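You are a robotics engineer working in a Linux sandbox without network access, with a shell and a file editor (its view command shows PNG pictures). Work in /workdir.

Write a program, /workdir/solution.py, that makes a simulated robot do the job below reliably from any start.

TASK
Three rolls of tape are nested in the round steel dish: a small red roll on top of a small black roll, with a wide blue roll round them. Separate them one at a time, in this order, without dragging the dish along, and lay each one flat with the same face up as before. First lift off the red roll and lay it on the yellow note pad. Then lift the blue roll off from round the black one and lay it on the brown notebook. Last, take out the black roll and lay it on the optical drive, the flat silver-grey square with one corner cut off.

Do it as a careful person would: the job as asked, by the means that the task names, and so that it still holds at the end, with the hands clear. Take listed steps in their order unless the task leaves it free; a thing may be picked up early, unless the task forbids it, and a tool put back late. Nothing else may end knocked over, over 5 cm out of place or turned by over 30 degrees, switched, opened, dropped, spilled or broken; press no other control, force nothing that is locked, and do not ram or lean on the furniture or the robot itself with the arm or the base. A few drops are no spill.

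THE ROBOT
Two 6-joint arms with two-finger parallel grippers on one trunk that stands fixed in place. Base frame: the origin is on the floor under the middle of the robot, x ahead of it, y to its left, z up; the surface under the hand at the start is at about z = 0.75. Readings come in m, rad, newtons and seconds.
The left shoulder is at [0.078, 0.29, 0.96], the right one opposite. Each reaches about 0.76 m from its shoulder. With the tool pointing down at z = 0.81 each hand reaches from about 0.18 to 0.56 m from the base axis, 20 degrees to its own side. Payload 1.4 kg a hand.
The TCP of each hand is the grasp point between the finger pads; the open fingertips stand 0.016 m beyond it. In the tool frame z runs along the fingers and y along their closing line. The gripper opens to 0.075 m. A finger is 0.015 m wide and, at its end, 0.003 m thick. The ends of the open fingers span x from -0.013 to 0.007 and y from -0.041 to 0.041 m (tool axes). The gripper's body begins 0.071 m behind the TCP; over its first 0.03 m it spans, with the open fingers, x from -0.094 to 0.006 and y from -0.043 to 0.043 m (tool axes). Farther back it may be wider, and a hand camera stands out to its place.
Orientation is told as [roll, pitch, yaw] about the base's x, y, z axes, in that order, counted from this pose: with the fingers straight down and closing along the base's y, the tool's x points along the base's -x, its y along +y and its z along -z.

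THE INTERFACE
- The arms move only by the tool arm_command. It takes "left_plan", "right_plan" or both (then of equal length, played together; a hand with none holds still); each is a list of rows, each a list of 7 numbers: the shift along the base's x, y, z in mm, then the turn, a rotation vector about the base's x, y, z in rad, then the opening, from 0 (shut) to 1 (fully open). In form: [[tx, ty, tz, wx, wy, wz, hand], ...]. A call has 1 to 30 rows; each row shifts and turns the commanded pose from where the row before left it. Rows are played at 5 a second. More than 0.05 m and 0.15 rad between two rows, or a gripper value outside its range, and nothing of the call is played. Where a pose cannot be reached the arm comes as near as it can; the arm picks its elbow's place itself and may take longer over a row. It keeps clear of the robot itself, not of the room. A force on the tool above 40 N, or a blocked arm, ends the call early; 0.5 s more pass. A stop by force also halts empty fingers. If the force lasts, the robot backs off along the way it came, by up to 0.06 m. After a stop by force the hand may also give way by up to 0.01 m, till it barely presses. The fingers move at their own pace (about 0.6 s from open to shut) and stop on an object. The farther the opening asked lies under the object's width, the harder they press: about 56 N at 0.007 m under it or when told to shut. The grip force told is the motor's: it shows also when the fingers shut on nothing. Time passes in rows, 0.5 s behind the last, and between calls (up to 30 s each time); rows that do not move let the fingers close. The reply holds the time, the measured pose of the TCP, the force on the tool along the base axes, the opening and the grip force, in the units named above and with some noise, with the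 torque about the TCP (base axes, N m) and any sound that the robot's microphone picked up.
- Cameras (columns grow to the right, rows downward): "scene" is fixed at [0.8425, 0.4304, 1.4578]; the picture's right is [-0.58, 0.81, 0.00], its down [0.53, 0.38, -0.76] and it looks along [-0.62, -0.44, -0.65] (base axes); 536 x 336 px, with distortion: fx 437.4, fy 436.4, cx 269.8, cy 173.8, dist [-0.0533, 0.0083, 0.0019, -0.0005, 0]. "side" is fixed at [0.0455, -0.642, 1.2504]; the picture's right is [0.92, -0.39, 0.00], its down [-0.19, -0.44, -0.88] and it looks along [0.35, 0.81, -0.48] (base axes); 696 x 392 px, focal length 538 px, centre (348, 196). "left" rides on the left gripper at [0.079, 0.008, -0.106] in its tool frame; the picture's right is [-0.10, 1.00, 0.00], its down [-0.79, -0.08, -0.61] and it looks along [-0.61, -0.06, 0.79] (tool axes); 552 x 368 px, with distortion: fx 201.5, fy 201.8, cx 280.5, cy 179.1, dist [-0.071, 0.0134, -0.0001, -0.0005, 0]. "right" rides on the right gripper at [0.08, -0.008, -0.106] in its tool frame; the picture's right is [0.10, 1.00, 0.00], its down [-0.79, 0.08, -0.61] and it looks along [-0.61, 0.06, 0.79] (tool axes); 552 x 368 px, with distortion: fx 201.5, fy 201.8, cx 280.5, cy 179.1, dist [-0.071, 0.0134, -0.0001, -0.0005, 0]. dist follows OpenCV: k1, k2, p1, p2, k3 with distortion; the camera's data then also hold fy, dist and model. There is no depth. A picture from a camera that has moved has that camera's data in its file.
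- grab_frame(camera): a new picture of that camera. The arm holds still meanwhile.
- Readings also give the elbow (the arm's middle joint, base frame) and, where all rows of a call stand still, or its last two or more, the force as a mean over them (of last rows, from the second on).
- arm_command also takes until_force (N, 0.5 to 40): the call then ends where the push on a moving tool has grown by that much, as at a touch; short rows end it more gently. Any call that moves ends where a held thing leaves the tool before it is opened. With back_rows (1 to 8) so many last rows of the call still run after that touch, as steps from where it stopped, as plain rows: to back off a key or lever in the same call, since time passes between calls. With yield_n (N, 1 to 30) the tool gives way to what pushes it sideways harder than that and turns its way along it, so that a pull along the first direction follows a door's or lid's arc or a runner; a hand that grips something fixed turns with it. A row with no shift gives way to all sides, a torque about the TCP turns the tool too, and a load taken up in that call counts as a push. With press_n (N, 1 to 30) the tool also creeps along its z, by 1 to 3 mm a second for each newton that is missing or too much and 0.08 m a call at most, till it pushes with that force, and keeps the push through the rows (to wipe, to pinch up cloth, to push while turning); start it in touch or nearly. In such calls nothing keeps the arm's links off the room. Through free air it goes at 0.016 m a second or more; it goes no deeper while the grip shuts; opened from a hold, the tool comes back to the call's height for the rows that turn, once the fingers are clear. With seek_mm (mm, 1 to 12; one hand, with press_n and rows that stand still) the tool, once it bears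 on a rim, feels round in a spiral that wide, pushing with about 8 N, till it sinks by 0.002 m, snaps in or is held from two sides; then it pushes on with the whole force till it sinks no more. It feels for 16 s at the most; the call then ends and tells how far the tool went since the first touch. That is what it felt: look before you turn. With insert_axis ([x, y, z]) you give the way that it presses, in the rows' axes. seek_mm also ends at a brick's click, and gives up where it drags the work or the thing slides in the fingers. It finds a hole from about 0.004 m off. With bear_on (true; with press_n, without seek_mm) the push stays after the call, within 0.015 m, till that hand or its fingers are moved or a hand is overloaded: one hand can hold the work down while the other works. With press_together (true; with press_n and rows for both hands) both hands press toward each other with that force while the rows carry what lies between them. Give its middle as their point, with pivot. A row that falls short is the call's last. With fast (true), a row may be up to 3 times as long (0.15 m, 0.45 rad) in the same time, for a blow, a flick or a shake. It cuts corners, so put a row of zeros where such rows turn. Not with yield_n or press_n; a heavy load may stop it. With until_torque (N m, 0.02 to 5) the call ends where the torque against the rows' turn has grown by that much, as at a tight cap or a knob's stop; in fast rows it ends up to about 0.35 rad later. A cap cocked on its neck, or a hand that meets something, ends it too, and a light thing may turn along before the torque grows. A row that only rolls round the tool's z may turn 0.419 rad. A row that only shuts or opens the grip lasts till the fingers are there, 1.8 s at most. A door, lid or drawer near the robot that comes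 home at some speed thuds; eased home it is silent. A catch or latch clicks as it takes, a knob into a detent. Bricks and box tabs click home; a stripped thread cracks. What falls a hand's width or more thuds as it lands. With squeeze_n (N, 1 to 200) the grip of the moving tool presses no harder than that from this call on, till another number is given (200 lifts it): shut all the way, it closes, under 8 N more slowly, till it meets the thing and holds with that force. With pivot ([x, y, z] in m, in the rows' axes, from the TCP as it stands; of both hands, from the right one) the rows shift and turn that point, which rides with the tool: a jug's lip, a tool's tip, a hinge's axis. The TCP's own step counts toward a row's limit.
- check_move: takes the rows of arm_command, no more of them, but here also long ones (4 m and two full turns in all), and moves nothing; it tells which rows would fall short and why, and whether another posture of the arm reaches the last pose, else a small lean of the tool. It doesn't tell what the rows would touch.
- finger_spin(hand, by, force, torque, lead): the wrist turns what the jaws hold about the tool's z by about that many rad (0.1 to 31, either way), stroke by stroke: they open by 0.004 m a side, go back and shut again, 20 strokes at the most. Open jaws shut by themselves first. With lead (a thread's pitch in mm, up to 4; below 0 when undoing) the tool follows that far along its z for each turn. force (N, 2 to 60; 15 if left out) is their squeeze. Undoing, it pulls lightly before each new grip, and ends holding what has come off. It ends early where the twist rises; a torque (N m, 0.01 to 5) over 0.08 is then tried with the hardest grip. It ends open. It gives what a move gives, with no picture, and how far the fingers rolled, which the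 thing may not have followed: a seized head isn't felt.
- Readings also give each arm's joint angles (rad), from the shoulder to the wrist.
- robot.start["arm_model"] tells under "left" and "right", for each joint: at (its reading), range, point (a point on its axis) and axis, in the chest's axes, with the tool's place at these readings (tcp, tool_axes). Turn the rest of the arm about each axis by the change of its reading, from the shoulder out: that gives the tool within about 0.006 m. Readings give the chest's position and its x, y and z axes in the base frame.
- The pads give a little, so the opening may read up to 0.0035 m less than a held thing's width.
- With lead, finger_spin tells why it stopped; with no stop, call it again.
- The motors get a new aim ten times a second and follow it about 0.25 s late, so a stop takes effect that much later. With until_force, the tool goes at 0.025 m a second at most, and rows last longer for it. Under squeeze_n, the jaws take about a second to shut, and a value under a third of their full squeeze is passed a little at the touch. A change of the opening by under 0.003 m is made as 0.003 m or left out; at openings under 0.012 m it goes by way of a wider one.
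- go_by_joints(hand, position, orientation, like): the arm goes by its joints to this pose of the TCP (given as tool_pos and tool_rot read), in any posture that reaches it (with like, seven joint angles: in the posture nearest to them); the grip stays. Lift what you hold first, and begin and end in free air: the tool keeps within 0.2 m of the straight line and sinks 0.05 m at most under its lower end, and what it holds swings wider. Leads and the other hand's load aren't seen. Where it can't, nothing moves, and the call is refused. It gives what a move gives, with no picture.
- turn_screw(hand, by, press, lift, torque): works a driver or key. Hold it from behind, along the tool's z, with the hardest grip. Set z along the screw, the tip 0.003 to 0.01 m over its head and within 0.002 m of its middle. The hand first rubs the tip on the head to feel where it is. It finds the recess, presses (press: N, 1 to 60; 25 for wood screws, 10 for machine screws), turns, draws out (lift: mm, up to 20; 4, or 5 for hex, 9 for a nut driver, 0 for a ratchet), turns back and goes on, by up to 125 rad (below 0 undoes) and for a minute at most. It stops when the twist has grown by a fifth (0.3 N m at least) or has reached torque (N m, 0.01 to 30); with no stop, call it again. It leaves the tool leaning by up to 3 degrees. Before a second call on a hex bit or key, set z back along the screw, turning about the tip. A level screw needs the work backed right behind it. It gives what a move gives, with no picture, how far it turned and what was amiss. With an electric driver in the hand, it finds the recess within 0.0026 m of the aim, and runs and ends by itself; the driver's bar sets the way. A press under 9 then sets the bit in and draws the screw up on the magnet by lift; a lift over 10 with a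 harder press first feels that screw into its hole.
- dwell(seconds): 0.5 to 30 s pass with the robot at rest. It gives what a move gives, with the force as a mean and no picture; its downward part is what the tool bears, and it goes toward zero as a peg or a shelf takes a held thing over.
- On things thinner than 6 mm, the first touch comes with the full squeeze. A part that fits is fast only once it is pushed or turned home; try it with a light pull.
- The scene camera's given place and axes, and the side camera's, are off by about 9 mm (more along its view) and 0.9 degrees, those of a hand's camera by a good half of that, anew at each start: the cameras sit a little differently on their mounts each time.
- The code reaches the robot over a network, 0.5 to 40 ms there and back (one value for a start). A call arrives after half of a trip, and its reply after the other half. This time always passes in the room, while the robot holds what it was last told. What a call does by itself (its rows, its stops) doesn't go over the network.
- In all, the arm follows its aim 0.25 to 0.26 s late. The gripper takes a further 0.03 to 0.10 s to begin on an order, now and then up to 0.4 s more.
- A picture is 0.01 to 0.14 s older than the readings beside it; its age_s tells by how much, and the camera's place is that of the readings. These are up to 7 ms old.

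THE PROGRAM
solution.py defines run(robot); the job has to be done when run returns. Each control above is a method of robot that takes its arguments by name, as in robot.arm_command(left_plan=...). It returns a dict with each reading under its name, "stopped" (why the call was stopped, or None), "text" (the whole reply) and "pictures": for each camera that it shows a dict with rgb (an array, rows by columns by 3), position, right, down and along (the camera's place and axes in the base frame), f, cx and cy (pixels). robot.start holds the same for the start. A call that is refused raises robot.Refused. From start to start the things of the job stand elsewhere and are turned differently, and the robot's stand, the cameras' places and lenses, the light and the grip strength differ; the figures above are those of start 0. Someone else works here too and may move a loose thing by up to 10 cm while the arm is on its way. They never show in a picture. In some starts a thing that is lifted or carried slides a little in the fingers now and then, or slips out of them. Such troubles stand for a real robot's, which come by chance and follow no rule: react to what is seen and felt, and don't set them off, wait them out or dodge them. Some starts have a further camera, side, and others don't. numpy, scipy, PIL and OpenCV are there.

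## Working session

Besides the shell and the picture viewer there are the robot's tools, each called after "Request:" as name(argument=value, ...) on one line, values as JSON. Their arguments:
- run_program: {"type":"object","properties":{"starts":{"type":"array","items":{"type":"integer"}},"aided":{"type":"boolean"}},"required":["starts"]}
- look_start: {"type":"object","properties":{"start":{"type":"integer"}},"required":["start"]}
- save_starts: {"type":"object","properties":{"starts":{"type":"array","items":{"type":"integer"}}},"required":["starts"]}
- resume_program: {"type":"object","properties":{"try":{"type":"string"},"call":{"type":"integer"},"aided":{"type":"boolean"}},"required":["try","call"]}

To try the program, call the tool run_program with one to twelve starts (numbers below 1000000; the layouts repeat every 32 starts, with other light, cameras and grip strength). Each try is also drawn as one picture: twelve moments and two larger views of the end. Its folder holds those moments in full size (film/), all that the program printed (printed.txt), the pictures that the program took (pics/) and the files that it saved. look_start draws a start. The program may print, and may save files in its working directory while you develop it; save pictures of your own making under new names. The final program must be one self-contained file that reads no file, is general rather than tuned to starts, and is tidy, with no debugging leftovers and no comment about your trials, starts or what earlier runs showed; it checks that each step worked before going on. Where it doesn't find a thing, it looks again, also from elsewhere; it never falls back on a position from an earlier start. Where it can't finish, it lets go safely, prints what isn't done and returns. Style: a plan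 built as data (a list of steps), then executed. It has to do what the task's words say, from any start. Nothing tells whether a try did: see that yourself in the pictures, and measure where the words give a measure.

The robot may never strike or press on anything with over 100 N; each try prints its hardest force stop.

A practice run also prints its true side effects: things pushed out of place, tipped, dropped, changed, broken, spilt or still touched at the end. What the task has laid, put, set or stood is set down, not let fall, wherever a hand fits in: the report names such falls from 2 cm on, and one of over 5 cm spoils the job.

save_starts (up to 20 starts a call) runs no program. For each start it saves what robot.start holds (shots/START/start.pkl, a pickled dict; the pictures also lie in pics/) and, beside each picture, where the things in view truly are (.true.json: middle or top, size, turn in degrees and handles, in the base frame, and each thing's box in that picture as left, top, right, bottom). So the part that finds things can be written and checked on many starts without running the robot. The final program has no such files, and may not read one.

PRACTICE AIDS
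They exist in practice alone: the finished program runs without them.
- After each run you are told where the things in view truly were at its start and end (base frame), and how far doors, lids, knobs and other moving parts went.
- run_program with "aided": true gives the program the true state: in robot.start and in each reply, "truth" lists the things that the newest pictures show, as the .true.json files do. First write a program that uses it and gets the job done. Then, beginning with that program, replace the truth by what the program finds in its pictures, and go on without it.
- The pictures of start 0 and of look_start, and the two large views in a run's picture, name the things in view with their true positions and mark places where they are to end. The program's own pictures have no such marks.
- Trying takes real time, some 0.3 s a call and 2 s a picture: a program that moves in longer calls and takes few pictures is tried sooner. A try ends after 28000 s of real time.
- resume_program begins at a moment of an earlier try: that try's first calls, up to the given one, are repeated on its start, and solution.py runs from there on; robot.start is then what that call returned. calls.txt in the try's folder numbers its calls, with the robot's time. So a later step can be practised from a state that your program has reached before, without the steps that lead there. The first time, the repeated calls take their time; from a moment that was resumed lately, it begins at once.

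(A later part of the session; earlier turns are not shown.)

```bash
cd /workdir && md5sum solution.py && wc -l solution.py && ls runs | tail -40 && ls runs/033_start272015 runs/032_start144007 && echo ---- && cat runs/033_start272015/printed.txt && echo ---- && cat runs/032_start144007/printed.txt
```

```text
4c88799cc6e41fcdb4ad0692eb167e17  solution.py
1391 solution.py
028_start47
028_start50
028_start54
028_start57
028_start61
028_start63
029_start50
030_start50
031_start2004
031_start2037
031_start2070
031_start2103
031_start2136
031_start2169
031_start2202
031_start2235
031_start2268
031_start2301
031_start2334
031_start2367
032_start112005
032_start128006
032_start144007
032_start160008
032_start176009
032_start32000
032_start48001
032_start64002
032_start80003
032_start96004
033_start192010
033_start208011
033_start224012
033_start240013
033_start256014
033_start272015
033_start288016
033_start304017
033_start320018
033_start336019
runs/032_start144007:
calls.txt
film
film.png
pics
printed.txt
solution.py

runs/033_start272015:
calls.txt
film
film.png
pics
printed.txt
solution.py
----
Setback in 'lay the blue roll on the brown notebook': the right arm stopped: stopped in row 6 (right hand): the held thing left the tool; the commanded pose is now the measured one
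----
Setback in 'lay the black roll on the optical drive': the optical drive is not where it was
Setback in 'lay the black roll on the optical drive': the optical drive is not where it was
Setback in 'lay the black roll on the optical drive': the optical drive is not where it was
```

```bash
cd /workdir && sed -n 1,420p solution.py
```

```text
"""Take three nested tape rolls out of their dish and lay each one on its own support."""

from copy import deepcopy
from dataclasses import dataclass, replace
from functools import cached_property, lru_cache
from itertools import product

import cv2
import numpy as np
from scipy import ndimage
from scipy.spatial.transform import Rotation

TABLE = 0.75
UP = np.array([0.0, 0.0, 1.0])
FINGERS_DOWN = np.diag([-1.0, 1.0, -1.0])
FULL_OPENING = 0.075


class Setback(Exception):
    """Something did not go as planned; the job goes on from what the cameras show."""


# ---------------------------------------------------------------- geometry

def pose(position=(0, 0, 0), rotation=np.eye(3)):
    result = np.eye(4)
    result[:3, :3], result[:3, 3] = rotation, position
    return result


def inverse(frame):
    return pose(-frame[:3, :3].T @ frame[:3, 3], frame[:3, :3].T)


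def carry(frame, points):
    return np.asarray(points) @ frame[:3, :3].T + frame[:3, 3]


def carry_each(frames, points):
    return np.einsum("nij,pj->npi", frames[:, :3, :3], points) + frames[:, None, :3, 3]


def turn(vector):
    return cv2.Rodrigues(np.asarray(vector, float))[0]


def turn_vector(rotation):
    return Rotation.from_matrix(rotation).as_rotvec()


def turn_onto(a, b):
    """The smallest rotation that takes the direction a to the direction b."""
    axis = np.cross(a, b)
    size = np.linalg.norm(axis)
    return turn(axis / size * np.arctan2(size, a @ b)) if size > 1e-9 else np.eye(3)


def nudged(frame, step):
    """The frame shifted by step[:3] and turned about its own origin by step[3:]."""
    return pose(frame[:3, 3] + step[:3], turn(step[3:]) @ frame[:3, :3])


def shifted(frames, shift):
    return pose(shift) @ frames


def lying(centre, heading=0.0, normal=UP):
    return pose(centre, turn_onto(UP, normal) @ turn(UP * heading))


def difference(frame, origin):
    return np.r_[frame[:3, 3] - origin[:3, 3], turn_vector(frame[:3, :3] @ origin[:3, :3].T)]


def apart(frame, other):
    return np.linalg.norm(frame[:2, 3] - other[:2, 3])


def unit(vectors):
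    return vectors / (np.linalg.norm(vectors, axis=-1, keepdims=True) + 1e-12)


def round_directions(count):
    angles = np.arange(count) * 2 * np.pi / count
    return np.c_[np.cos(angles), np.sin(angles), np.zeros(count)]


def spread_of(sideways, upward, tilt_degrees, heading_degrees):
    """The covariance of a pose with these standard deviations."""
    return np.diag(np.r_[sideways, sideways, upward, np.radians([tilt_degrees, tilt_degrees, heading_degrees])] ** 2)


# ---------------------------------------------------------------- pictures

def without_cast(rgb):
    """The picture with its nearly grey pixels made grey on the whole."""
    pixels = rgb[::4, ::4].reshape(-1, 3)
    pixels, cast = pixels[(pixels.min(1) > 15) & (pixels.max(1) < 245)], np.ones(3, np.float32)
    for least_ratio in (0.75, 0.85, 0.9, 0.9):
        balanced = pixels / cast
        total = pixels[balanced.min(1) > least_ratio * balanced.max(1)].sum(0) + 1000
        cast = total / total.mean()
    return np.minimum(rgb / cast, 255 / cast.max())


class View:
    """A picture, the pose of its camera, and which pixels show what lies on the table."""

    def __init__(self, picture):
        self.rgb = cv2.GaussianBlur(without_cast(np.asarray(picture["rgb"], np.float32)), (0, 0), 0.6)
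        u, _, v = np.linalg.svd(np.c_[picture["right"], picture["down"], picture["along"]])
        self.pose = pose(picture["position"], u @ v)
        self.focal = np.array([picture["f"], picture.get("fy", picture["f"])])
        self.centre = np.array([picture["cx"], picture["cy"]])
        self.distortion = np.r_[picture.get("dist", []), np.zeros(5)][:5]
        self.free = np.zeros(self.rgb.shape[:2], np.float32)
        self.free[2:-2, 2:-2] = 1

    def project(self, points):
        local = (np.asarray(points) - self.pose[:3, 3]) @ self.pose[:3, :3]
        depth = np.maximum(local[..., 2], 0.45 * np.hypot(local[..., 0], local[..., 1]) + 1e-6)
        x, y = local[..., 0] / depth, local[..., 1] / depth
        k1, k2, p1, p2, k3 = self.distortion
        r = x * x + y * y
        gain = 1 + r * (k1 + r * (k2 + r * k3))
        bent = [x * gain + 2 * p1 * x * y + p2 * (r + 2 * x * x), y * gain + 2 * p2 * x * y + p1 * (r + 2 * y * y)]
        return np.stack(bent, -1) * self.focal + self.centre

    def cover(self, points):
        """Mark the convex body with these corners as being in the way."""
        hull = cv2.convexHull(np.round(self.project(points)).astype(np.int32))
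        cv2.fillConvexPoly(self.free, hull, 0)
        cv2.polylines(self.free, [hull], True, 0, 6)


def sample(image, pixels):
    grid = np.asarray(pixels, np.float32)
    values = cv2.remap(image, grid if grid.ndim == 3 else grid[None], None, cv2.INTER_LINEAR)
    return values if grid.ndim == 3 else values[0]


@dataclass
class Outline:
    """Points on the edges of a thing; each colour mix falls where its edge is crossed outward."""
    points: np.ndarray
    along: np.ndarray
    outward: np.ndarray
    mix: np.ndarray

    @staticmethod
    def join(parts):
        columns = zip(*[np.broadcast_arrays(*part) for part in parts])
        return Outline(*[np.vstack(column).astype(float) for column in columns])


@dataclass
class Match:
    """A fitted pose, the share of its outline in view, and the share of that with an edge under it."""
    pose: np.ndarray
    covariance: np.ndarray
    seen: float
    agreement: float
    colours: float = 0.0

    @property
    def worth(self):
        return self.agreement * max(self.colours, 0.3) * np.sqrt(self.seen)


def find_edges(view, outline, frame, reach):
    """Search across each outline point for its edge: pixels, normals, weights, and which are in view."""
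    pixels = view.project(carry(frame, outline.points))
    along = unit(view.project(carry(frame, outline.points + 1e-4 * outline.along)) - pixels)
    outward = view.project(carry(frame, outline.points + 1e-4 * outline.outward)) - pixels
    normals = along[:, ::-1] * [1, -1]
    normals *= np.sign((normals * outward).sum(1))[:, None]
    steps = np.arange(-reach - 1.5, reach + 1.51, 0.5)
    track = pixels[:, None] + normals[:, None] * steps[:, None]
    profile = np.einsum("nsc,nc->ns", sample(view.rgb, track), outline.mix)
    fall = -2 * ndimage.gaussian_filter1d(profile, 1.0, axis=1, order=1, mode="nearest")
    left, middle, right = fall[:, 2:-4], fall[:, 3:-3], fall[:, 4:-2]
    peaks = (middle >= left) & (middle > right) & (middle > 0) & (sample(view.free, track)[:, 3:-3] > 0.99)
    worth = np.sqrt(np.abs(middle)) * np.exp(-0.5 * (steps[3:-3] / reach) ** 2) * peaks
    best = (np.arange(len(pixels)), worth.argmax(1))
    bend = np.minimum(left[best] - 2 * middle[best] + right[best], -1e-6)
    offsets = steps[3:-3][best[1]] + 0.25 * np.clip((left[best] - right[best]) / bend, -2, 2)
    in_view = sample(view.free, pixels) > 0.99
    weights = np.clip((middle[best] - 2.0) / 5.0, 0, 1) * peaks[best] * in_view
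    return pixels + normals * offsets[:, None], normals, weights, in_view


def fit_outline(sights, guess, prior, covariance, reaches, clues):
    """Move a thing's pose until its outline lies on the edges in the pictures.

    sights holds pairs of a view and an outline. covariance tells how far the pose may lie from prior
    (three shifts, three turns), and clues how many independent measurements the outline is worth.
    """
    frame, firmness = guess, np.linalg.inv(covariance)
    for reach in reaches:
        found = [(view, outline.points) + find_edges(view, outline, frame, reach) for view, outline in sights]
        weights, in_view = (np.concatenate([entry[i] for entry in found]) for i in (4, 5))

        def gaps(trial):
            return np.concatenate([((view.project(carry(trial, points)) - edges) * normals).sum(1)
                                   for view, points, edges, normals, _, _ in found])

        gap = gaps(frame)
        slope = np.array([(gaps(nudged(frame, 1e-5 * axis)) - gap) / 1e-5 for axis in np.eye(6)]).T
        offset, step = difference(frame, prior), np.zeros(6)
        for tolerance in reach * np.array([1.0, 0.5, 0.3, 0.25, 0.25]):
            trust = weights / (1 + ((gap + slope @ step) / tolerance) ** 2) ** 2 * clues / len(gap) / (0.3 * reach) ** 2
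            covariance = np.linalg.inv((slope.T * trust) @ slope + firmness)
            step = -covariance @ ((slope.T * trust) @ gap + firmness @ offset)
        frame = nudged(frame, step)
    agreeing = weights * np.exp(-0.5 * (gaps(frame) / 0.7) ** 2)
    return Match(frame, covariance, in_view.mean(), agreeing.sum() / max(in_view.sum(), 1))


# ---------------------------------------------------------------- the things and how they look

def ramp(values, low, high):
    return np.clip((values - low) / (high - low), 0, 1)


@dataclass(frozen=True)
class Colour:
    """A soft box in hue (degrees), saturation and brightness; each bound is a (no, yes) pair."""
    hue: float
    hue_spread: tuple
    saturation: tuple
    brightness: tuple

    def votes(self, rgb):
        """From +1 for a pixel of this colour to -1 for any other."""
        hue, saturation, brightness = np.moveaxis(cv2.cvtColor(rgb / 255, cv2.COLOR_RGB2HSV), -1, 0)
        away = np.abs((hue - self.hue + 180) % 360 - 180)
        share = ramp(away, *self.hue_spread) * ramp(saturation, *self.saturation) * ramp(brightness, *self.brightness)
        return np.float32(2 * share - 1)


ANY_HUE = (400, 200)
RED_TAPE = Colour(0, (24, 14), (0.2, 0.38), (0.1, 0.2))
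BLUE_TAPE = Colour(223, (18, 10), (0.22, 0.38), (0.28, 0.42))
BLACK_TAPE = Colour(0, ANY_HUE, (0.6, 0.4), (0.55, 0.35))
CARDBOARD = Colour(38, (35, 22), (0.08, 0.18), (0.08, 0.18))
WARM = Colour(20, (53, 40), (0.08, 0.18), (0.08, 0.18))
STEEL = Colour(0, ANY_HUE, (0.27, 0.17), (0.06, 0.14))
YELLOW = Colour(55, (16, 11), (0.18, 0.28), (0.2, 0.35))
BROWN = Colour(39, (15, 9), (0.22, 0.36), (0.18, 0.32))
SKY_BLUE = Colour(200, (17, 10), (0.22, 0.4), (0.25, 0.4))
SILVER = Colour(0, ANY_HUE, (0.24, 0.15), (0.3, 0.44))


@dataclass(frozen=True)
class RoundThing:
    """A round thing; its frame lies in the middle of its upper face, z along its axis.

    Seen from above it shows bands (colour, inner and outer radius in mm, weight; a negative weight
    where the colour must not be) and rims (radius in mm, the colour mix that falls there).
    """
    name: str
    radius: float
    height: float
    bands: tuple
    rims: tuple

    headings = (0.0,)

    def patches(self, x, y):
        r = 1000 * np.hypot(x, y)
        return [(colour, (r > inner) & (r < outer), weight) for colour, inner, outer, weight in self.bands]

    @cached_property
    def outline(self):
        out = round_directions(72)
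        return Outline.join([(out * radius / 1000, np.cross(UP, out), out, mix) for radius, mix in self.rims])

    def outline_from(self, camera):
        return self.outline

    @cached_property
    def corners(self):
        rim = self.radius * round_directions(24)
        return np.vstack([rim, rim - self.height * UP])


@dataclass(frozen=True)
class Roll(RoundThing):
    hole: float

    clues = 40

    def distance(self, points):
        r, z = np.hypot(points[..., 0], points[..., 1]), points[..., 2]
        return np.max([self.hole - r, r - self.radius, z, -self.height - z], 0)


@dataclass(frozen=True)
class Dish(RoundThing):
    depth: float
    floor_radius: float

    clues = 5

    def distance(self, points):
        r, z = np.hypot(points[..., 0], points[..., 1]), points[..., 2]
        wall = 0.92 * (self.floor_radius - r) + 0.39 * (z + self.depth)
        return np.max([r - self.radius, z, np.minimum(z + self.depth, wall)], 0)


@dataclass(frozen=True)
class Support:
    """A flat thing that takes a roll; its frame lies in the middle of its top.

    Each face has a colour, the colour mix that falls at its edge, corners in mm, and the weights
    for its colour within and round it.
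    """
    name: str
    height: float
    faces: tuple
    headings: tuple
    coloured_sides: bool = False

    clues = 16

    @cached_property
    def radius(self):
        return np.linalg.norm(self.outline.points, axis=1).max()

    @property
    def leeway(self):
        """How far from the middle a roll may lie."""
        return 0.3 * self.radius

    def patches(self, x, y):
        parts = []
        for colour, _, corners, (within, around) in self.faces:
            depth = np.reshape([cv2.pointPolygonTest(np.float32(corners), spot, True)
                                for spot in zip(1000 * x.ravel(), 1000 * y.ravel())], x.shape)
            parts += [(colour, depth > 1, within), (colour, (depth < -3) & (depth > -16), around)]
        return parts

    @cached_property
    def outline(self):
        parts = []
        for _, mix, corners, _ in self.faces:
            corners = np.c_[corners, np.zeros(len(corners))] / 1000
            for a, b in zip(corners, np.roll(corners, -1, 0)):
                count = int(np.linalg.norm(b - a) / 0.004)
                points = a + (np.arange(count)[:, None] + 0.5) / count * (b - a)
                parts.append((points, unit(b - a), np.cross(unit(b - a), UP), mix))
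        return Outline.join(parts)

    def outline_from(self, camera):
        """Where the sides have the colour of the top, the edges that face the camera show at the foot."""
        points, outward = self.outline.points, self.outline.outward
        low = self.coloured_sides & (((camera - points) * outward).sum(1) > 0)
        return replace(self.outline, points=points - np.outer(low, self.height * UP))

    def distance(self, points):
        low, high = self.outline.points.min(0), self.outline.points.max(0)
        return np.maximum(np.maximum(low - points, points - high)[..., :2].max(-1), points[..., 2])


def box(left, bottom, right, top):
    return (left, bottom), (right, bottom), (right, top), (left, top)


INTO_CORE = (-0.5, -0.5, 0)
RED = Roll("red roll", 0.031, 0.019,
           ((RED_TAPE, 21, 31, 0.55), (RED_TAPE, 3, 15, -0.25), (RED_TAPE, 34, 43, -0.2)),
           ((17, INTO_CORE), (20.2, (0, 1, 0)), (31, (1, -0.6, 0))), hole=0.017)
BLUE = Roll("blue roll", 0.056, 0.025,
            ((BLUE_TAPE, 42, 56, 0.55), (BLUE_TAPE, 24, 36, -0.25), (BLUE_TAPE, 59, 68, -0.2)),
            ((38, INTO_CORE), (41, (0.7, 0, -0.5)), (56, (-0.6, 0, 1))), hole=0.038)
BLACK = Roll("black roll", 0.031, 0.019,
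             ((CARDBOARD, 17, 20.2, 0.45), (WARM, 21.2, 31, -0.25), (BLACK_TAPE, 21.2, 31, 0.3)),
             ((17, INTO_CORE), (20.2, (0.6, 0.4, 0))), hole=0.017)
DISH = Dish("steel dish", 0.075, 0.042, ((STEEL, 72, 76, 0.6), (STEEL, 79, 88, -0.4)),
            ((74.5, (0.9, 0.4, -0.4)),), depth=0.028, floor_radius=0.057)
PAD = Support("yellow note pad", 0.010,
              ((YELLOW, (0.5, 0.5, -0.2), box(-38, -38, 38, 38), (0.6, -0.4)),), tuple(range(0, 90, 10)),
              coloured_sides=True)
NOTEBOOK = Support("brown notebook", 0.008,
                   ((BROWN, (0.9, 0.4, -0.9), box(-50, -56, 50, 75), (0.35, -0.1)),
                    (SKY_BLUE, (-0.5, 0.2, 0.8), box(-50, -75, 50, -56), (0.4, -0.15))), tuple(range(0, 360, 10)))
DRIVE = Support("optical drive", 0.013,
                ((SILVER, (0, 0.2, 0.8), ((-64, -62), (64, -62), (64, 65), (-38.5, 65), (-38.5, 50), (-64, 29)),
                  (0.6, -0.4)),), tuple(range(0, 360, 10)))

DISH_FLOOR = TABLE + DISH.height - DISH.depth
FIRST_LEVELS = {RED: DISH_FLOOR + BLACK.height + RED.height, BLUE: DISH_FLOOR + BLUE.height,
                BLACK: DISH_FLOOR + BLACK.height,
                **{thing: TABLE + thing.height for thing in (DISH, PAD, NOTEBOOK, DRIVE)}}
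WORK_AREA = np.array([[0.2, -0.7], [0.82, 0.7]])


# ---------------------------------------------------------------- finding things

def cell_for(thing):
    return 0.0015 if thing.radius < 0.04 else 0.003


@lru_cache(maxsize=None)
def stencils(thing):
    """The grid of points round a thing's middle and, for each heading, how much each colour counts there."""
    half = int((thing.radius + 0.018) / cell_for(thing))
    x, y = np.meshgrid(*[np.arange(-half, half + 1) * cell_for(thing)] * 2)
    weights = {}
    for colour, area, weight in thing.patches(x, y):
        weights[colour] = weights.get(colour, 0) + np.float32(weight * area / area.sum())
    turns = [cv2.getRotationMatrix2D((half, half), -heading, 1) for heading in thing.headings]
    return np.stack([x, y, 0 * x], -1), [
        {colour: cv2.warpAffine(stencil, matrix, stencil.shape) for colour, stencil in weights.items()}
        for matrix in turns]


def colour_votes(view, points, colours):
    """For a grid of points: how free the view of each is, and each colour's votes there."""
    pixels = view.project(points)
```

View /workdir/runs/033_start272015/film.png

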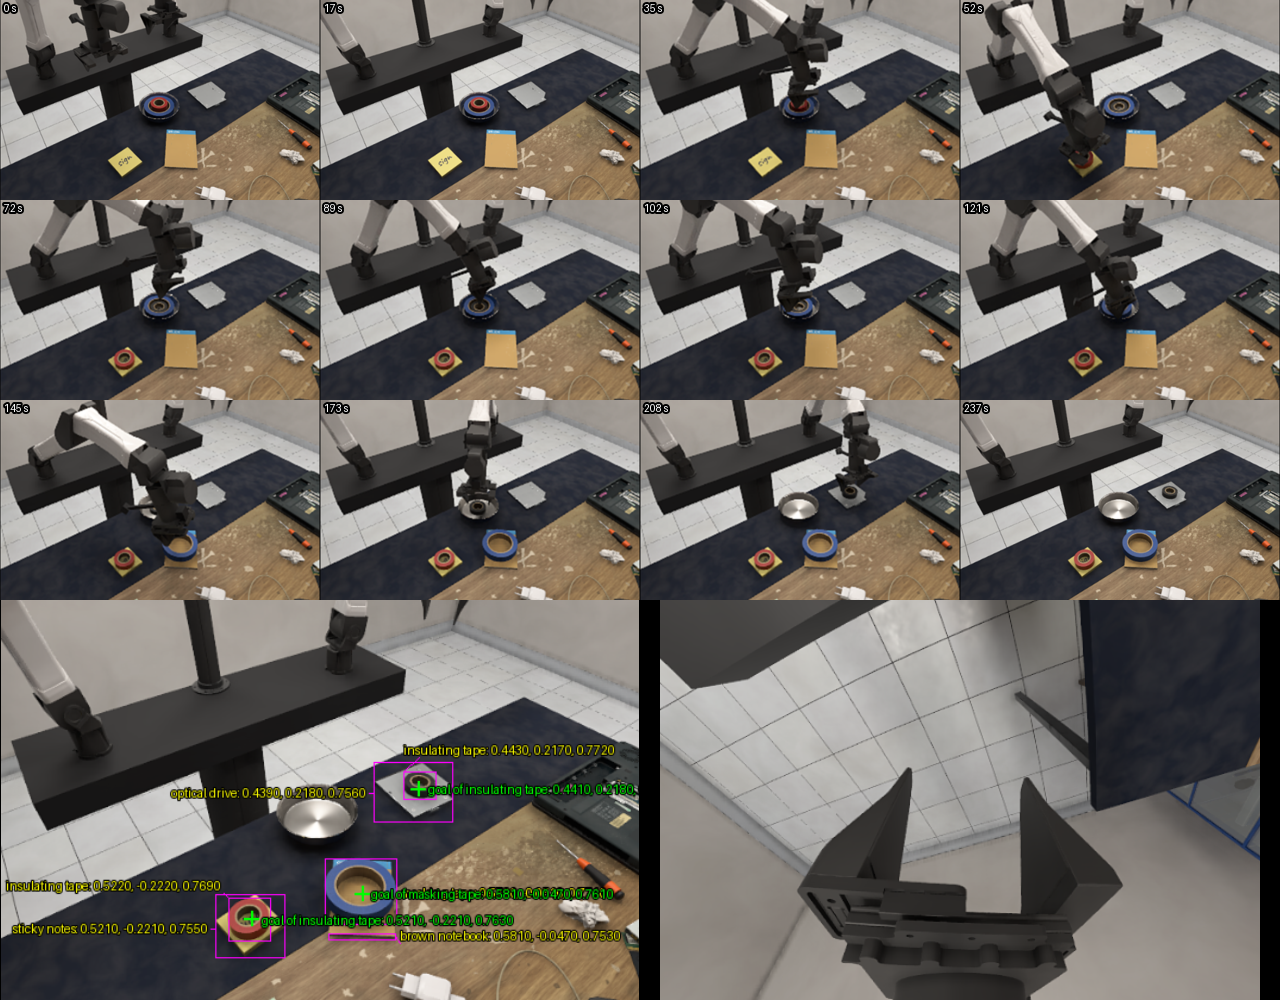

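View /workdir/runs/032_start144007/film.png

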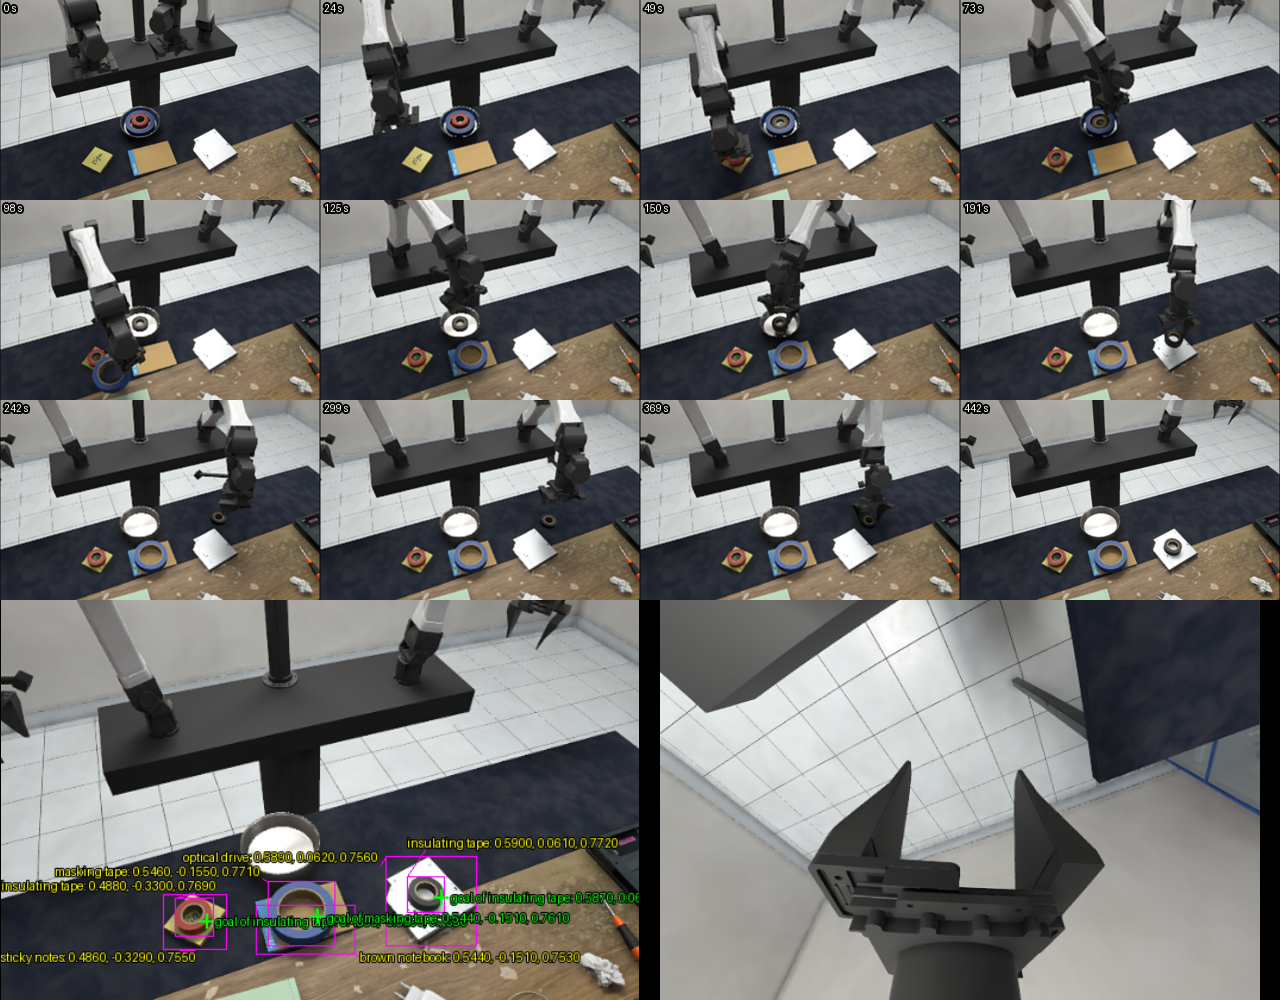

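```bash
cd /workdir && sed -n 420,900p solution.py
```

```text
    pixels = view.project(points)
    rgb, free = sample(view.rgb, pixels), sample(view.free, pixels)
    return free, {colour: colour.votes(rgb) * free for colour in colours}


def flat_guesses(view, thing, level, area):
    """The flat poses at this level, within the area, whose colours are most like the thing's."""
    margin, turned = thing.radius + 0.018, stencils(thing)[1]
    x, y = np.meshgrid(*[np.arange(low - margin, high + margin, cell_for(thing)) for low, high in area.T])
    votes = colour_votes(view, np.stack([x, y, np.full_like(x, level)], -1), turned[0])[1]
    scores = np.array([sum(cv2.filter2D(votes[colour], -1, stencil, borderType=cv2.BORDER_CONSTANT)
                           for colour, stencil in weights.items()) for weights in turned])
    scores[:, (x < area[0, 0]) | (x > area[1, 0]) | (y < area[0, 1]) | (y > area[1, 1])] = -1
    headings = np.array(thing.headings)
    for _ in range(5):
        index, row, column = np.unravel_index(scores.argmax(), scores.shape)
        if scores[index, row, column] < 0.1:
            return
        yield lying([x[row, column], y[row, column], level], np.radians(headings[index]))
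        alike = np.abs((headings - headings[index] + 180) % 360 - 180) < 35
        scores[alike[:, None, None] & (np.hypot(x - x[row, column], y - y[row, column]) < 0.3 * thing.radius)] = -1


def tilted_guesses(view, roll, area):
    """The poses of any tilt and height, within the area, whose colours are most like the roll's."""
    axes = [np.linspace(low, high, 80) for low, high in area.T] + [TABLE + np.array([0.02, 0.035, 0.05, 0.065])]
    centres = np.stack(np.meshgrid(*axes), -1).reshape(-1, 3)
    pixels = view.project(centres)
    slopes = np.float32(np.stack([(view.project(centres + 1e-3 * axis) - pixels) / 1e-3 for axis in np.eye(3)], 1))
    votes = {colour: colour.votes(view.rgb) * view.free for colour, *_ in roll.bands}
    normals = np.vstack([np.sin(tilt) * round_directions(1 + int(17 * np.sin(tilt))) + np.cos(tilt) * UP
                         for tilt in np.radians([0, 20, 40, 60, 80])])
    scores = np.zeros((len(normals), len(centres)))
    for score, normal in zip(scores, normals):
        for colour, inner, outer, weight in roll.bands:
            ring = np.float32(round_directions(16) @ turn_onto(UP, normal).T * (inner + outer) / 2000)
            score += weight * sample(votes[colour], np.float32(pixels)[:, None] + ring @ slopes).mean(1)
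        score[(view.pose[:3, 3] - centres) @ normal < 0] = -1
    for _ in range(24):
        index, place = np.unravel_index(scores.argmax(), scores.shape)
        yield lying(centres[place], 0, normals[index])
        near = np.linalg.norm(pixels - pixels[place], axis=1) < roll.radius * np.abs(slopes[place]).max() / 2
        scores[np.outer(normals @ normals[index] > 0.9, near)] = -1


def match_from(view, thing, guess, covariance, prior=None):
    """Fit the thing's outline from a guess, then judge from -1 to 1 how well the colours agree."""
    pixels_per_metre = view.focal[0] / np.linalg.norm(guess[:3, 3] - view.pose[:3, 3])
    reaches = np.geomspace(np.clip(0.007 * pixels_per_metre, 3, 14), 1.5, 6)
    outline = thing.outline_from(carry(inverse(guess), view.pose[:3, 3]))
    match = fit_outline([(view, outline)], guess, guess if prior is None else prior, covariance, reaches, thing.clues)
    points, (weights, *_) = stencils(thing)
    free, votes = colour_votes(view, carry(match.pose, points), weights)
    match.colours = (sum((votes[colour] * stencil).sum() for colour, stencil in weights.items())
                     / max(sum((free * np.abs(stencil)).sum() for stencil in weights.values()), 0.1))
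    return match


def convincing(matches, seen=0.5, agreement=0.5, colours=0.3):
    return [match for match in matches if match.seen > seen and match.agreement > agreement and match.colours > colours]


def best_of(matches):
    return max(matches, key=lambda match: match.worth, default=None)


def around(place, distance=0.14):
    return np.array([place[:2] - distance, place[:2] + distance])


def distinct(matches):
    """The matches of a roll, the best first, without those that repeat a better one."""
    kept = []
    for match in sorted(matches, key=lambda match: -match.worth):
        if all(apart(match.pose, other.pose) > 0.01 or match.pose[:3, 2] @ other.pose[:3, 2] < 0.99 for other in kept):
            kept.append(match)
    return kept


# ---------------------------------------------------------------- arms and hands

# A finger in the tool frame: how thick it is along z, and where its far edge runs (mm).
FINGER_FRONT = 6.0
FINGER_THICKNESS = ((-70, -50, -10.5, 14), (23.5, 23.0, 7.1, 2.85))
FINGER_FAR_EDGE = ((-70, -35, -15, 0, 8, 14), (-90, -49.6, -32.4, -19.7, -11.0, -2.4))
FINGER_RECESS = ((-35, 14), (2.3, -0.16))
FINGER_APEX = (5.0, 1.5, 16.0)
MOUNT_DOUBT = spread_of(0.006, 0.006, 0.4, 0.4)
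FIRST_DOUBT = np.diag([0.007, 0.04, 0.04]) ** 2
DOUBT_PER_LOOK, DOUBT_PER_METRE = np.array([0.0005, 0.003, 0.003]), np.array([0.012, 0.07, 0.07])
DRIFT_PER_LOOK, DRIFT_PER_METRE, HEADING_DOUBT_DEGREES = 0.003, 0.04, 3
ELBOW, LEAST_BEND = 2, 0.72
JOINT_LAG = np.array([0.003, 0.008, 0.007, 0.005, 0.0035, 0.004])


def finger_edges(width, side, z):
    """Points at these heights on a finger's outer front edge, inner front edge and far edge (m)."""
    z = np.asarray(z, float)
    front = np.full_like(z, FINGER_FRONT)
    edges = [(front, np.interp(z, *FINGER_THICKNESS)), (front, 0 * z),
             (np.interp(z, *FINGER_FAR_EDGE), np.interp(z, *FINGER_RECESS))]
    return np.array([np.c_[x, side * (500 * width + y), z] for x, y in edges]) / 1000


def finger_outline(width):
    brighter, parts = np.full(3, -1 / 3), []
    for side in (-1, 1):
        outer = finger_edges(width, side, np.linspace(14, -48, 32))[0]
        far = finger_edges(width, side, np.linspace(14, -32, 20))[2]
        apex = np.tile(np.add(FINGER_APEX, [0, 500 * width, 0]) * [1, side, 1] / 1000, (4, 1))
        parts += [(outer, unit(np.gradient(outer, axis=0)), (0, side, 0), brighter),
                  (far, unit(np.gradient(far, axis=0)), (0, -side, 0), brighter),
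                  (apex, (0, 1, 0), UP, brighter)]
    return Outline.join(parts)


def tool_pose(position, heading, lean):
    """The tool facing this heading, its fingers leaning that far forward from straight down."""
    return pose(position, turn(UP * heading) @ turn([0, -lean, 0]) @ FINGERS_DOWN)


class Linkage:
    """The joints of one arm: which poses they reach, with the elbow kept bent, and how they move the tool."""

    def __init__(self, model, chest):
        self.moving = np.flatnonzero(np.linalg.norm(model["axis"], axis=1) > 0.5)
        self.at, self.range = np.array(model["at"])[self.moving], np.array(model["range"])[self.moving]
        self.range[ELBOW, 0] = LEAST_BEND
        self.points = carry(chest, model["point"])[self.moving]
        self.axes = unit(np.array(model["axis"])[self.moving] @ chest[:3, :3].T)
        self.tool = chest @ pose(model["tcp"], np.transpose(model["tool_axes"]))
        self.foot = self.points[0] * [1, 1, 0]

    def outward(self, points):
        return unit(points * [1, 1, 0] - self.foot)

    def bearing(self, point):
        return np.arctan2(point[1] - self.foot[1], point[0] - self.foot[0])

    def forward(self, angles):
        """Tool positions, rotations and Jacobians for rows of joint angles."""
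        rotation, shift = np.tile(np.eye(3), (len(angles), 1, 1)), np.zeros((len(angles), 3))
        hinges = []
        for axis, point, change in zip(self.axes, self.points, (angles - self.at).T):
            hinges.append((rotation @ axis, rotation @ point + shift))
            rotation = rotation @ Rotation.from_rotvec(np.outer(change, axis)).as_matrix()
            shift = hinges[-1][1] - rotation @ point
        position = rotation @ self.tool[:3, 3] + shift
        jacobian = np.stack([np.c_[np.cross(axis, position - point), axis] for axis, point in hinges], -1)
        return position, rotation @ self.tool[:3, :3], jacobian

    def reaches(self, positions, rotations):
        """Which of these poses the arm reaches with its joints clear of their ends."""
        weights = np.repeat([1.0, 0.2], 3)
        angles = np.tile(self.at, (len(positions), 1))
        for _ in range(25):
            position, rotation, jacobian = self.forward(angles)
            miss = weights * np.c_[positions - position, turn_vector(rotations @ rotation.transpose(0, 2, 1))]
            scaled = weights[:, None] * jacobian
            transposed = scaled.transpose(0, 2, 1)
            step = np.linalg.solve(transposed @ scaled + 1e-4 * np.eye(6), transposed @ miss[..., None])[..., 0]
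            step /= np.maximum(1, np.abs(step).max(1, keepdims=True) / 0.35)
            angles = np.clip(angles + step, self.range[:, 0] + 0.06, self.range[:, 1] - 0.06)
        return np.linalg.norm(miss, axis=1) < 0.0005


class Hand:
    """One arm with its gripper and camera.

    The tool truly lies some millimetres and degrees from its readings. The pictures correct that:
    lift is added to the read height, skew turns the read orientation, and doubt holds the variances
    that are left in the height and the two tilts.
    """

    def __init__(self, robot, name):
        start = robot.start
        self.robot, self.name = robot, name
        chest = pose(start["chest position"], np.transpose(start["chest axes"]))
        self.linkage = Linkage(start["arm_model"][name], chest)
        self.take_readings(start)
        self.aim, self.opening = self.read, FULL_OPENING
        self.lift, self.skew, self.doubt = 0.0, np.eye(3), FIRST_DOUBT
        self.aligned_at = self.read
        self.picture = start["pictures"][name]
        self.given_mount = self.mount = inverse(self.read) @ View(self.picture).pose
        self.mount_agreement = 0.0

    def take_readings(self, reply):
        rotation = Rotation.from_euler("xyz", reply[f"{self.name}_tool_rot"]).as_matrix()
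        self.read = pose(reply[f"{self.name}_tool_pos"], rotation @ FINGERS_DOWN)
        self.angles = np.array(reply[f"{self.name}_joint angles"])[self.linkage.moving]
        self.width = reply[f"{self.name}_width"]

    @property
    def tool(self):
        return pose(self.read[:3, 3] + self.lift * UP, self.skew @ self.read[:3, :3])

    def as_read(self, goal):
        return pose(goal[:3, 3] - self.lift * UP, self.skew.T @ goal[:3, :3])

    def reaches(self, goals, spare=0.006):
        """Which of these tool poses are in reach, with some way to spare."""
        positions = goals[:, :3, 3] + spare * self.linkage.outward(goals[:, :3, 3])
        return self.linkage.reaches(positions, self.skew.T @ goals[:, :3, :3])

    def drawn_in(self, goal):
        """The goal, drawn toward the arm's foot as far as it takes to reach it."""
        goals = np.tile(goal, (40, 1, 1))
        goals[:, :3, 3] -= np.outer(np.arange(40) * 0.004, self.linkage.outward(goal[:3, 3]))
        return goals[self.reaches(goals, spare=0.003).argmax()]

    def play(self, aims):
        """Send the arm through these commanded poses and let it come to rest."""
        aims = aims + aims[-1:] * 2
        for first in range(0, len(aims), 30):
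            chunk, grip = aims[first:first + 30], self.opening / FULL_OPENING
            steps = [difference(aim, last) for aim, last in zip(chunk, [self.aim] + chunk)]
            rows = [[*(step[:3] * 1000).tolist(), *step[3:].tolist(), float(grip)] for step in steps]
            try:
                reply = self.robot.arm_command(**{f"{self.name}_plan": rows})
            except self.robot.Refused as refusal:
                raise Setback(f"a move of the {self.name} arm was refused: {refusal}") from refusal
            self.take_readings(reply)
            cut_short = reply["stopped"] or "out of reach" in reply["text"]
            self.aim = self.read if cut_short else chunk[-1]
            if reply["stopped"]:
                raise Setback(f"the {self.name} arm stopped: {reply['stopped']}")
            if cut_short:
                return

    def sweep(self, aim, pace):
        """Go to a commanded pose along an arc about the arm's foot, starting and ending gently."""
        def coordinates(frame):
            radius = np.linalg.norm(frame[:2, 3] - self.linkage.foot[:2])
            angles = Rotation.from_matrix(frame[:3, :3] @ FINGERS_DOWN).as_euler("xyz")
            return np.r_[radius, self.linkage.bearing(frame[:3, 3]), frame[2, 3], angles]

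        start = coordinates(self.aim)
        change = coordinates(aim) - start
        length = np.linalg.norm(change[:3] * [1, start[0] + max(change[0], 0), 1])
        count = int(np.ceil(1.3 * max(length / pace, np.abs(change[3:]).sum() / 0.13, 1e-6)))
        time = np.arange(1, count + 1) / count
        progress = 0.4 * time + 0.6 * time ** 2 * (3 - 2 * time)
        aims = [pose(self.linkage.foot + [radius * np.cos(bearing), radius * np.sin(bearing), z],
                     Rotation.from_euler("xyz", angles).as_matrix() @ FINGERS_DOWN)
                for radius, bearing, z, *angles in start + np.outer(progress, change)]
        self.play(aims)

    def move(self, goal, pace):
        """Go to a true tool pose; on a short way, lead each joint that has to move by the lag of its friction."""
        target = self.as_read(goal)
        if np.linalg.norm(difference(target, self.read)[:3]) < 0.09:
            jacobian = self.linkage.forward(self.angles[None])[2][0]
            to_joints = np.linalg.solve(jacobian.T @ jacobian + 1e-5 * np.eye(6), jacobian.T)
            needed = to_joints @ difference(target, self.read)
            lag = np.clip(to_joints @ difference(self.aim, self.read), -3 * JOINT_LAG, 3 * JOINT_LAG)
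            lead = np.sign(needed) * np.maximum(JOINT_LAG, lag * np.sign(needed))
            target = nudged(target, jacobian @ np.where(np.abs(needed) > 0.001, lead, lag))
        self.sweep(target, pace)

    def settle(self, goal, tolerance, pace):
        """Go to a true tool pose and correct until the readings are within the tolerance."""
        for _ in range(4):
            self.move(goal, pace)
            miss = np.linalg.norm(goal[:3, 3] - self.tool[:3, 3])
            if miss < tolerance:
                return
            if miss > 0.03:
                raise Setback(f"the {self.name} arm falls short of its goal")

    def rise_to(self, level, pace):
        if level > self.tool[2, 3] + 0.002:
            self.move(self.drawn_in(shifted(self.tool, (level - self.tool[2, 3]) * UP)), pace)

    def set_opening(self, opening):
        self.opening = opening
        self.play([self.aim])

    def pause(self):
        self.take_readings(self.robot.dwell(seconds=0.5))

    def take_picture(self):
        self.picture = self.robot.grab_frame(camera=self.name)["pictures"][self.name]
        return View(self.picture)

    def last_view(self):
        """The last picture, placed where the camera is now, with the hand's own parts marked."""
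        view = View(self.picture)
        view.pose = self.tool @ self.mount
        for side, part in product((-1, 1), ((16, 14, 0, -10), (-10, -50, -70))):
            view.cover(carry(self.tool, finger_edges(self.width, side, part).reshape(-1, 3)))
        view.cover(carry(self.tool, list(product((-0.094, 0.008), (-0.062, 0.062), (-0.064, -0.11)))))
        return view

    def look(self):
        self.read = self.take_picture().pose @ inverse(self.given_mount)
        return self.last_view()

    def leverage(self, frame):
        """How a thing seems to move when the tool is shifted and turned about the TCP."""
        matrix = np.eye(6)
        matrix[:3, 3:] = np.cross(np.eye(3), frame[:3, 3] - self.tool[:3, 3]).T
        return matrix

    def uncertainty(self):
        """The covariance of the tool's pose, grown with the way since it was last aligned."""
        change = difference(self.read, self.aligned_at)
        way = min(np.linalg.norm(change[:3]) + 0.1 * np.linalg.norm(change[3:]), 0.3)
        covariance = spread_of(DRIFT_PER_LOOK + way * DRIFT_PER_METRE, 0, 0, HEADING_DOUBT_DEGREES)
        covariance[2:5, 2:5] = self.doubt + np.diag((DOUBT_PER_LOOK + way * DOUBT_PER_METRE) ** 2)
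        return covariance

    def expect(self, frame, sideways, heading_degrees):
        """How far from this pose a flat thing may seem to lie that is itself unsure by so much."""
        leverage = self.leverage(frame)
        return leverage @ self.uncertainty() @ leverage.T + spread_of(sideways, 0, 0, heading_degrees)

    def correction(self, frame, level):
        """The further lift and skew with which a thing seen at this pose lies flat at the level."""
        skew = turn_onto(frame[:3, 2], UP)
        return level - self.tool[2, 3] - skew[2] @ (frame[:3, 3] - self.tool[:3, 3]), skew

    def may_lie_flat(self, frame, level):
        lift, skew = self.correction(frame, level)
        bounds = 3 * np.sqrt(np.diag(self.uncertainty())[2:5]) + [0.003, 0.03, 0.03]
        return np.all(np.abs([lift, *turn_vector(skew)[:2]]) < bounds)

    def align(self, match, level):
        """Correct the tool's pose by a thing that lies flat at this level, and return the thing's true pose."""
        back = np.linalg.inv(self.leverage(match.pose))
        self.doubt, self.aligned_at = (back @ match.covariance @ back.T)[2:5, 2:5], self.read
        seen = inverse(self.tool) @ match.pose
        lift, skew = self.correction(match.pose, level)
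        self.lift, self.skew = self.lift + lift, skew @ self.skew
        return self.tool @ seen

    def calibrate(self):
        """Find where the camera truly sits, from the outline of the fingers; tell if it fits well."""
        sights = []
        for opening in (0.045, FULL_OPENING):
            self.set_opening(opening)
            view = self.take_picture()
            view.pose = self.given_mount = inverse(self.read) @ view.pose
            sights.append((view, finger_outline(self.width)))
        guesses = [pose(self.given_mount[:3, :3] @ [right, down, 0])
                   for down, right in product(np.linspace(-0.012, 0.012, 5), np.linspace(-0.009, 0.009, 4))]
        best = max((fit_outline(sights, guess, pose(), MOUNT_DOUBT, (9, 7, 5, 3, 2, 1.5), 120) for guess in guesses),
                   key=lambda match: match.agreement)
        if best.agreement > self.mount_agreement:
            self.mount, self.mount_agreement = inverse(best.pose) @ self.given_mount, best.agreement
        return best.agreement > 0.8


# ---------------------------------------------------------------- where things lie

TOP_DOWN = (RED, BLACK, BLUE, DISH, PAD, NOTEBOOK, DRIVE)
ANY_WAY = spread_of(0.015, 0.015, 15, 1)
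NEARLY_KNOWN = spread_of(0.01, 0.01, 6, 5)
ARM_ERROR = 0.05
DOUBT_PER_THING = np.diag([0.0015, 0.008, 0.008]) ** 2


class World:
    """Where each thing was last seen.

    A loose roll may lie at any height and tilt; for each, the matches of its last picture are kept,
    because one picture leaves it open which way it tilts.
    """

    def __init__(self):
        self.poses, self.loose = {}, {}

    def centre(self, thing):
        return self.poses[thing][:3, 3]

    def level(self, thing):
        return self.centre(thing)[2] if thing in self.poses else FIRST_LEVELS[thing]

    def lies_on(self, roll, support):
        seat = inverse(self.poses[support]) @ self.poses[roll]
        flat = seat[2, 2] > np.cos(np.radians(6)) and abs(seat[2, 3] - roll.height) < 0.005
        return flat and np.hypot(*seat[:2, 3]) < support.leeway

    def clearance(self, points, but=()):
        """How far each row of points keeps from the things."""
        return np.min([thing.distance(carry(inverse(frame), points)).min(-1)
                       for thing, frame in self.poses.items() if thing not in but], 0)

    def scan(self, view, thing):
        """Search the whole table in the picture of a fixed camera; tell if the thing was found."""
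        level = TABLE + thing.height if thing in self.loose else self.level(thing)
        covariance = ANY_WAY if thing in self.loose else spread_of(0.02, 0.001, 0.1, 15)
        match = best_of(convincing([match_from(view, thing, guess, covariance)
                                    for guess in flat_guesses(view, thing, level, WORK_AREA)], agreement=0.4))
        if match:
            self.poses[thing] = pose(np.r_[match.pose[:2, 3], level], match.pose[:3, :3])
        return match is not None

    def hides(self, other, thing, camera):
        """Whether a round thing may be in the way of a thing's face; a roll shows within and before wider ones."""
        if other is thing or not isinstance(other, RoundThing) or self.level(other) < self.level(thing) + 0.002:
            return False
        if not isinstance(thing, Roll) or other.radius <= thing.radius:
            return True
        away = (self.poses.get(thing, self.poses[other])[:3, 3] - self.centre(other))[:2]
        return np.linalg.norm(away) > other.radius and away @ (camera - self.centre(thing))[:2] < 0

    def past_others(self, view, thing):
        """The view with those parts of other round things marked that rise above this thing's face."""
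        view = deepcopy(view)
        for other, frame in self.poses.items():
            if self.hides(other, thing, view.pose[:3, 3]):
                view.cover(np.maximum(carry(frame, other.corners), [-np.inf, -np.inf, self.level(thing)]))
        return view

    def shows_nearby(self, view, thing):
        if thing not in self.poses or apart(self.poses[thing], view.pose) > 0.33:
            return False
        pixels = view.project(carry(self.poses[thing], thing.outline.points))
        return sample(self.past_others(view, thing).free, pixels).mean() > 0.25

    def near_match(self, hand, view, thing, seen, colours=0.3):
        """A flat thing about where it was."""
        known = self.poses[thing]
        covariance = hand.expect(known, 0, 3)
        guesses = [known] + [shifted(known, shift) for shift in 0.011 * round_directions(6)]
        matches = [match_from(view, thing, guess, covariance, known) for guess in guesses]
        return best_of(match for match in convincing(matches, seen, 0.5, colours)
                       if hand.may_lie_flat(match.pose, known[2, 3]))

    def far_match(self, hand, view, thing, area):
        """A flat thing anywhere in the area, if most of it shows at its likeliest place."""
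        level = self.level(thing)
        matches = convincing([match_from(view, thing, guess, hand.expect(guess, 0.02, 15))
                              for guess in flat_guesses(view, thing, level, area)], 0.2, 0.55)
        best = best_of(match for match in matches if hand.may_lie_flat(match.pose, level))
        return best if best and best.seen > 0.45 else None

    def sight_flat(self, hand, thing, match, settled=frozenset()):
        """Align the hand by a flat thing and note its pose. A small shift of the first thing in a picture is
        the arm's error and holds for all; any other takes along what lies in, on or under the thing."""
        if match is None:
            return False
        frame, known = hand.align(match, self.level(thing)), self.poses.get(thing)
        for other in self.poses.keys() - settled if known is not None else ():
            if not settled and apart(frame, known) < ARM_ERROR or apart(self.poses[other], known) < 0.03:
                self.poses[other] = shifted(self.poses[other], (frame - known)[:3, 3])
        self.poses[thing] = frame
        return True

    def sight_loose(self, view, roll, area):
        """Note a loose roll's likeliest pose; tell if this picture and the one before agree on it."""
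        def fits(picture, guesses):
            covariance = NEARLY_KNOWN if area is None else ANY_WAY
            return convincing([match_from(picture, roll, guess, covariance) for guess in guesses], seen=0.35)

        def seen_before(match):
            return any(apart(match.pose, old) < 0.02 and match.pose[:3, 2] @ old[:3, 2] > 0.985 for old in earlier)

        earlier = [match.pose for match in self.loose[roll]]
        confirmed = list(filter(seen_before, fits(self.past_others(view, roll), earlier)))
        if confirmed or area is not None:
            self.loose[roll] = distinct(confirmed or fits(view, tilted_guesses(view, roll, area)))
        if self.loose[roll]:
            self.poses[roll] = self.loose[roll][0].pose
        return bool(confirmed)

    def track(self, hand, view, thing):
        """See a thing again from close by, where little of it may show and a roll's face may shine."""
        if thing in self.loose:
            return self.sight_loose(view, thing, None)
        colours = -1 if isinstance(thing, Roll) else 0.3
        match = self.near_match(hand, self.past_others(view, thing), thing, 0.1, colours)
        return self.sight_flat(hand, thing, match)

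    def search(self, hand, view, sought, place):
        """Look for the sought thing round this place, and for the others that are in view; return those found."""
        found = set()
        for thing in TOP_DOWN:
            view.pose = hand.tool @ hand.mount
            if thing is not sought and not self.shows_nearby(view, thing):
```

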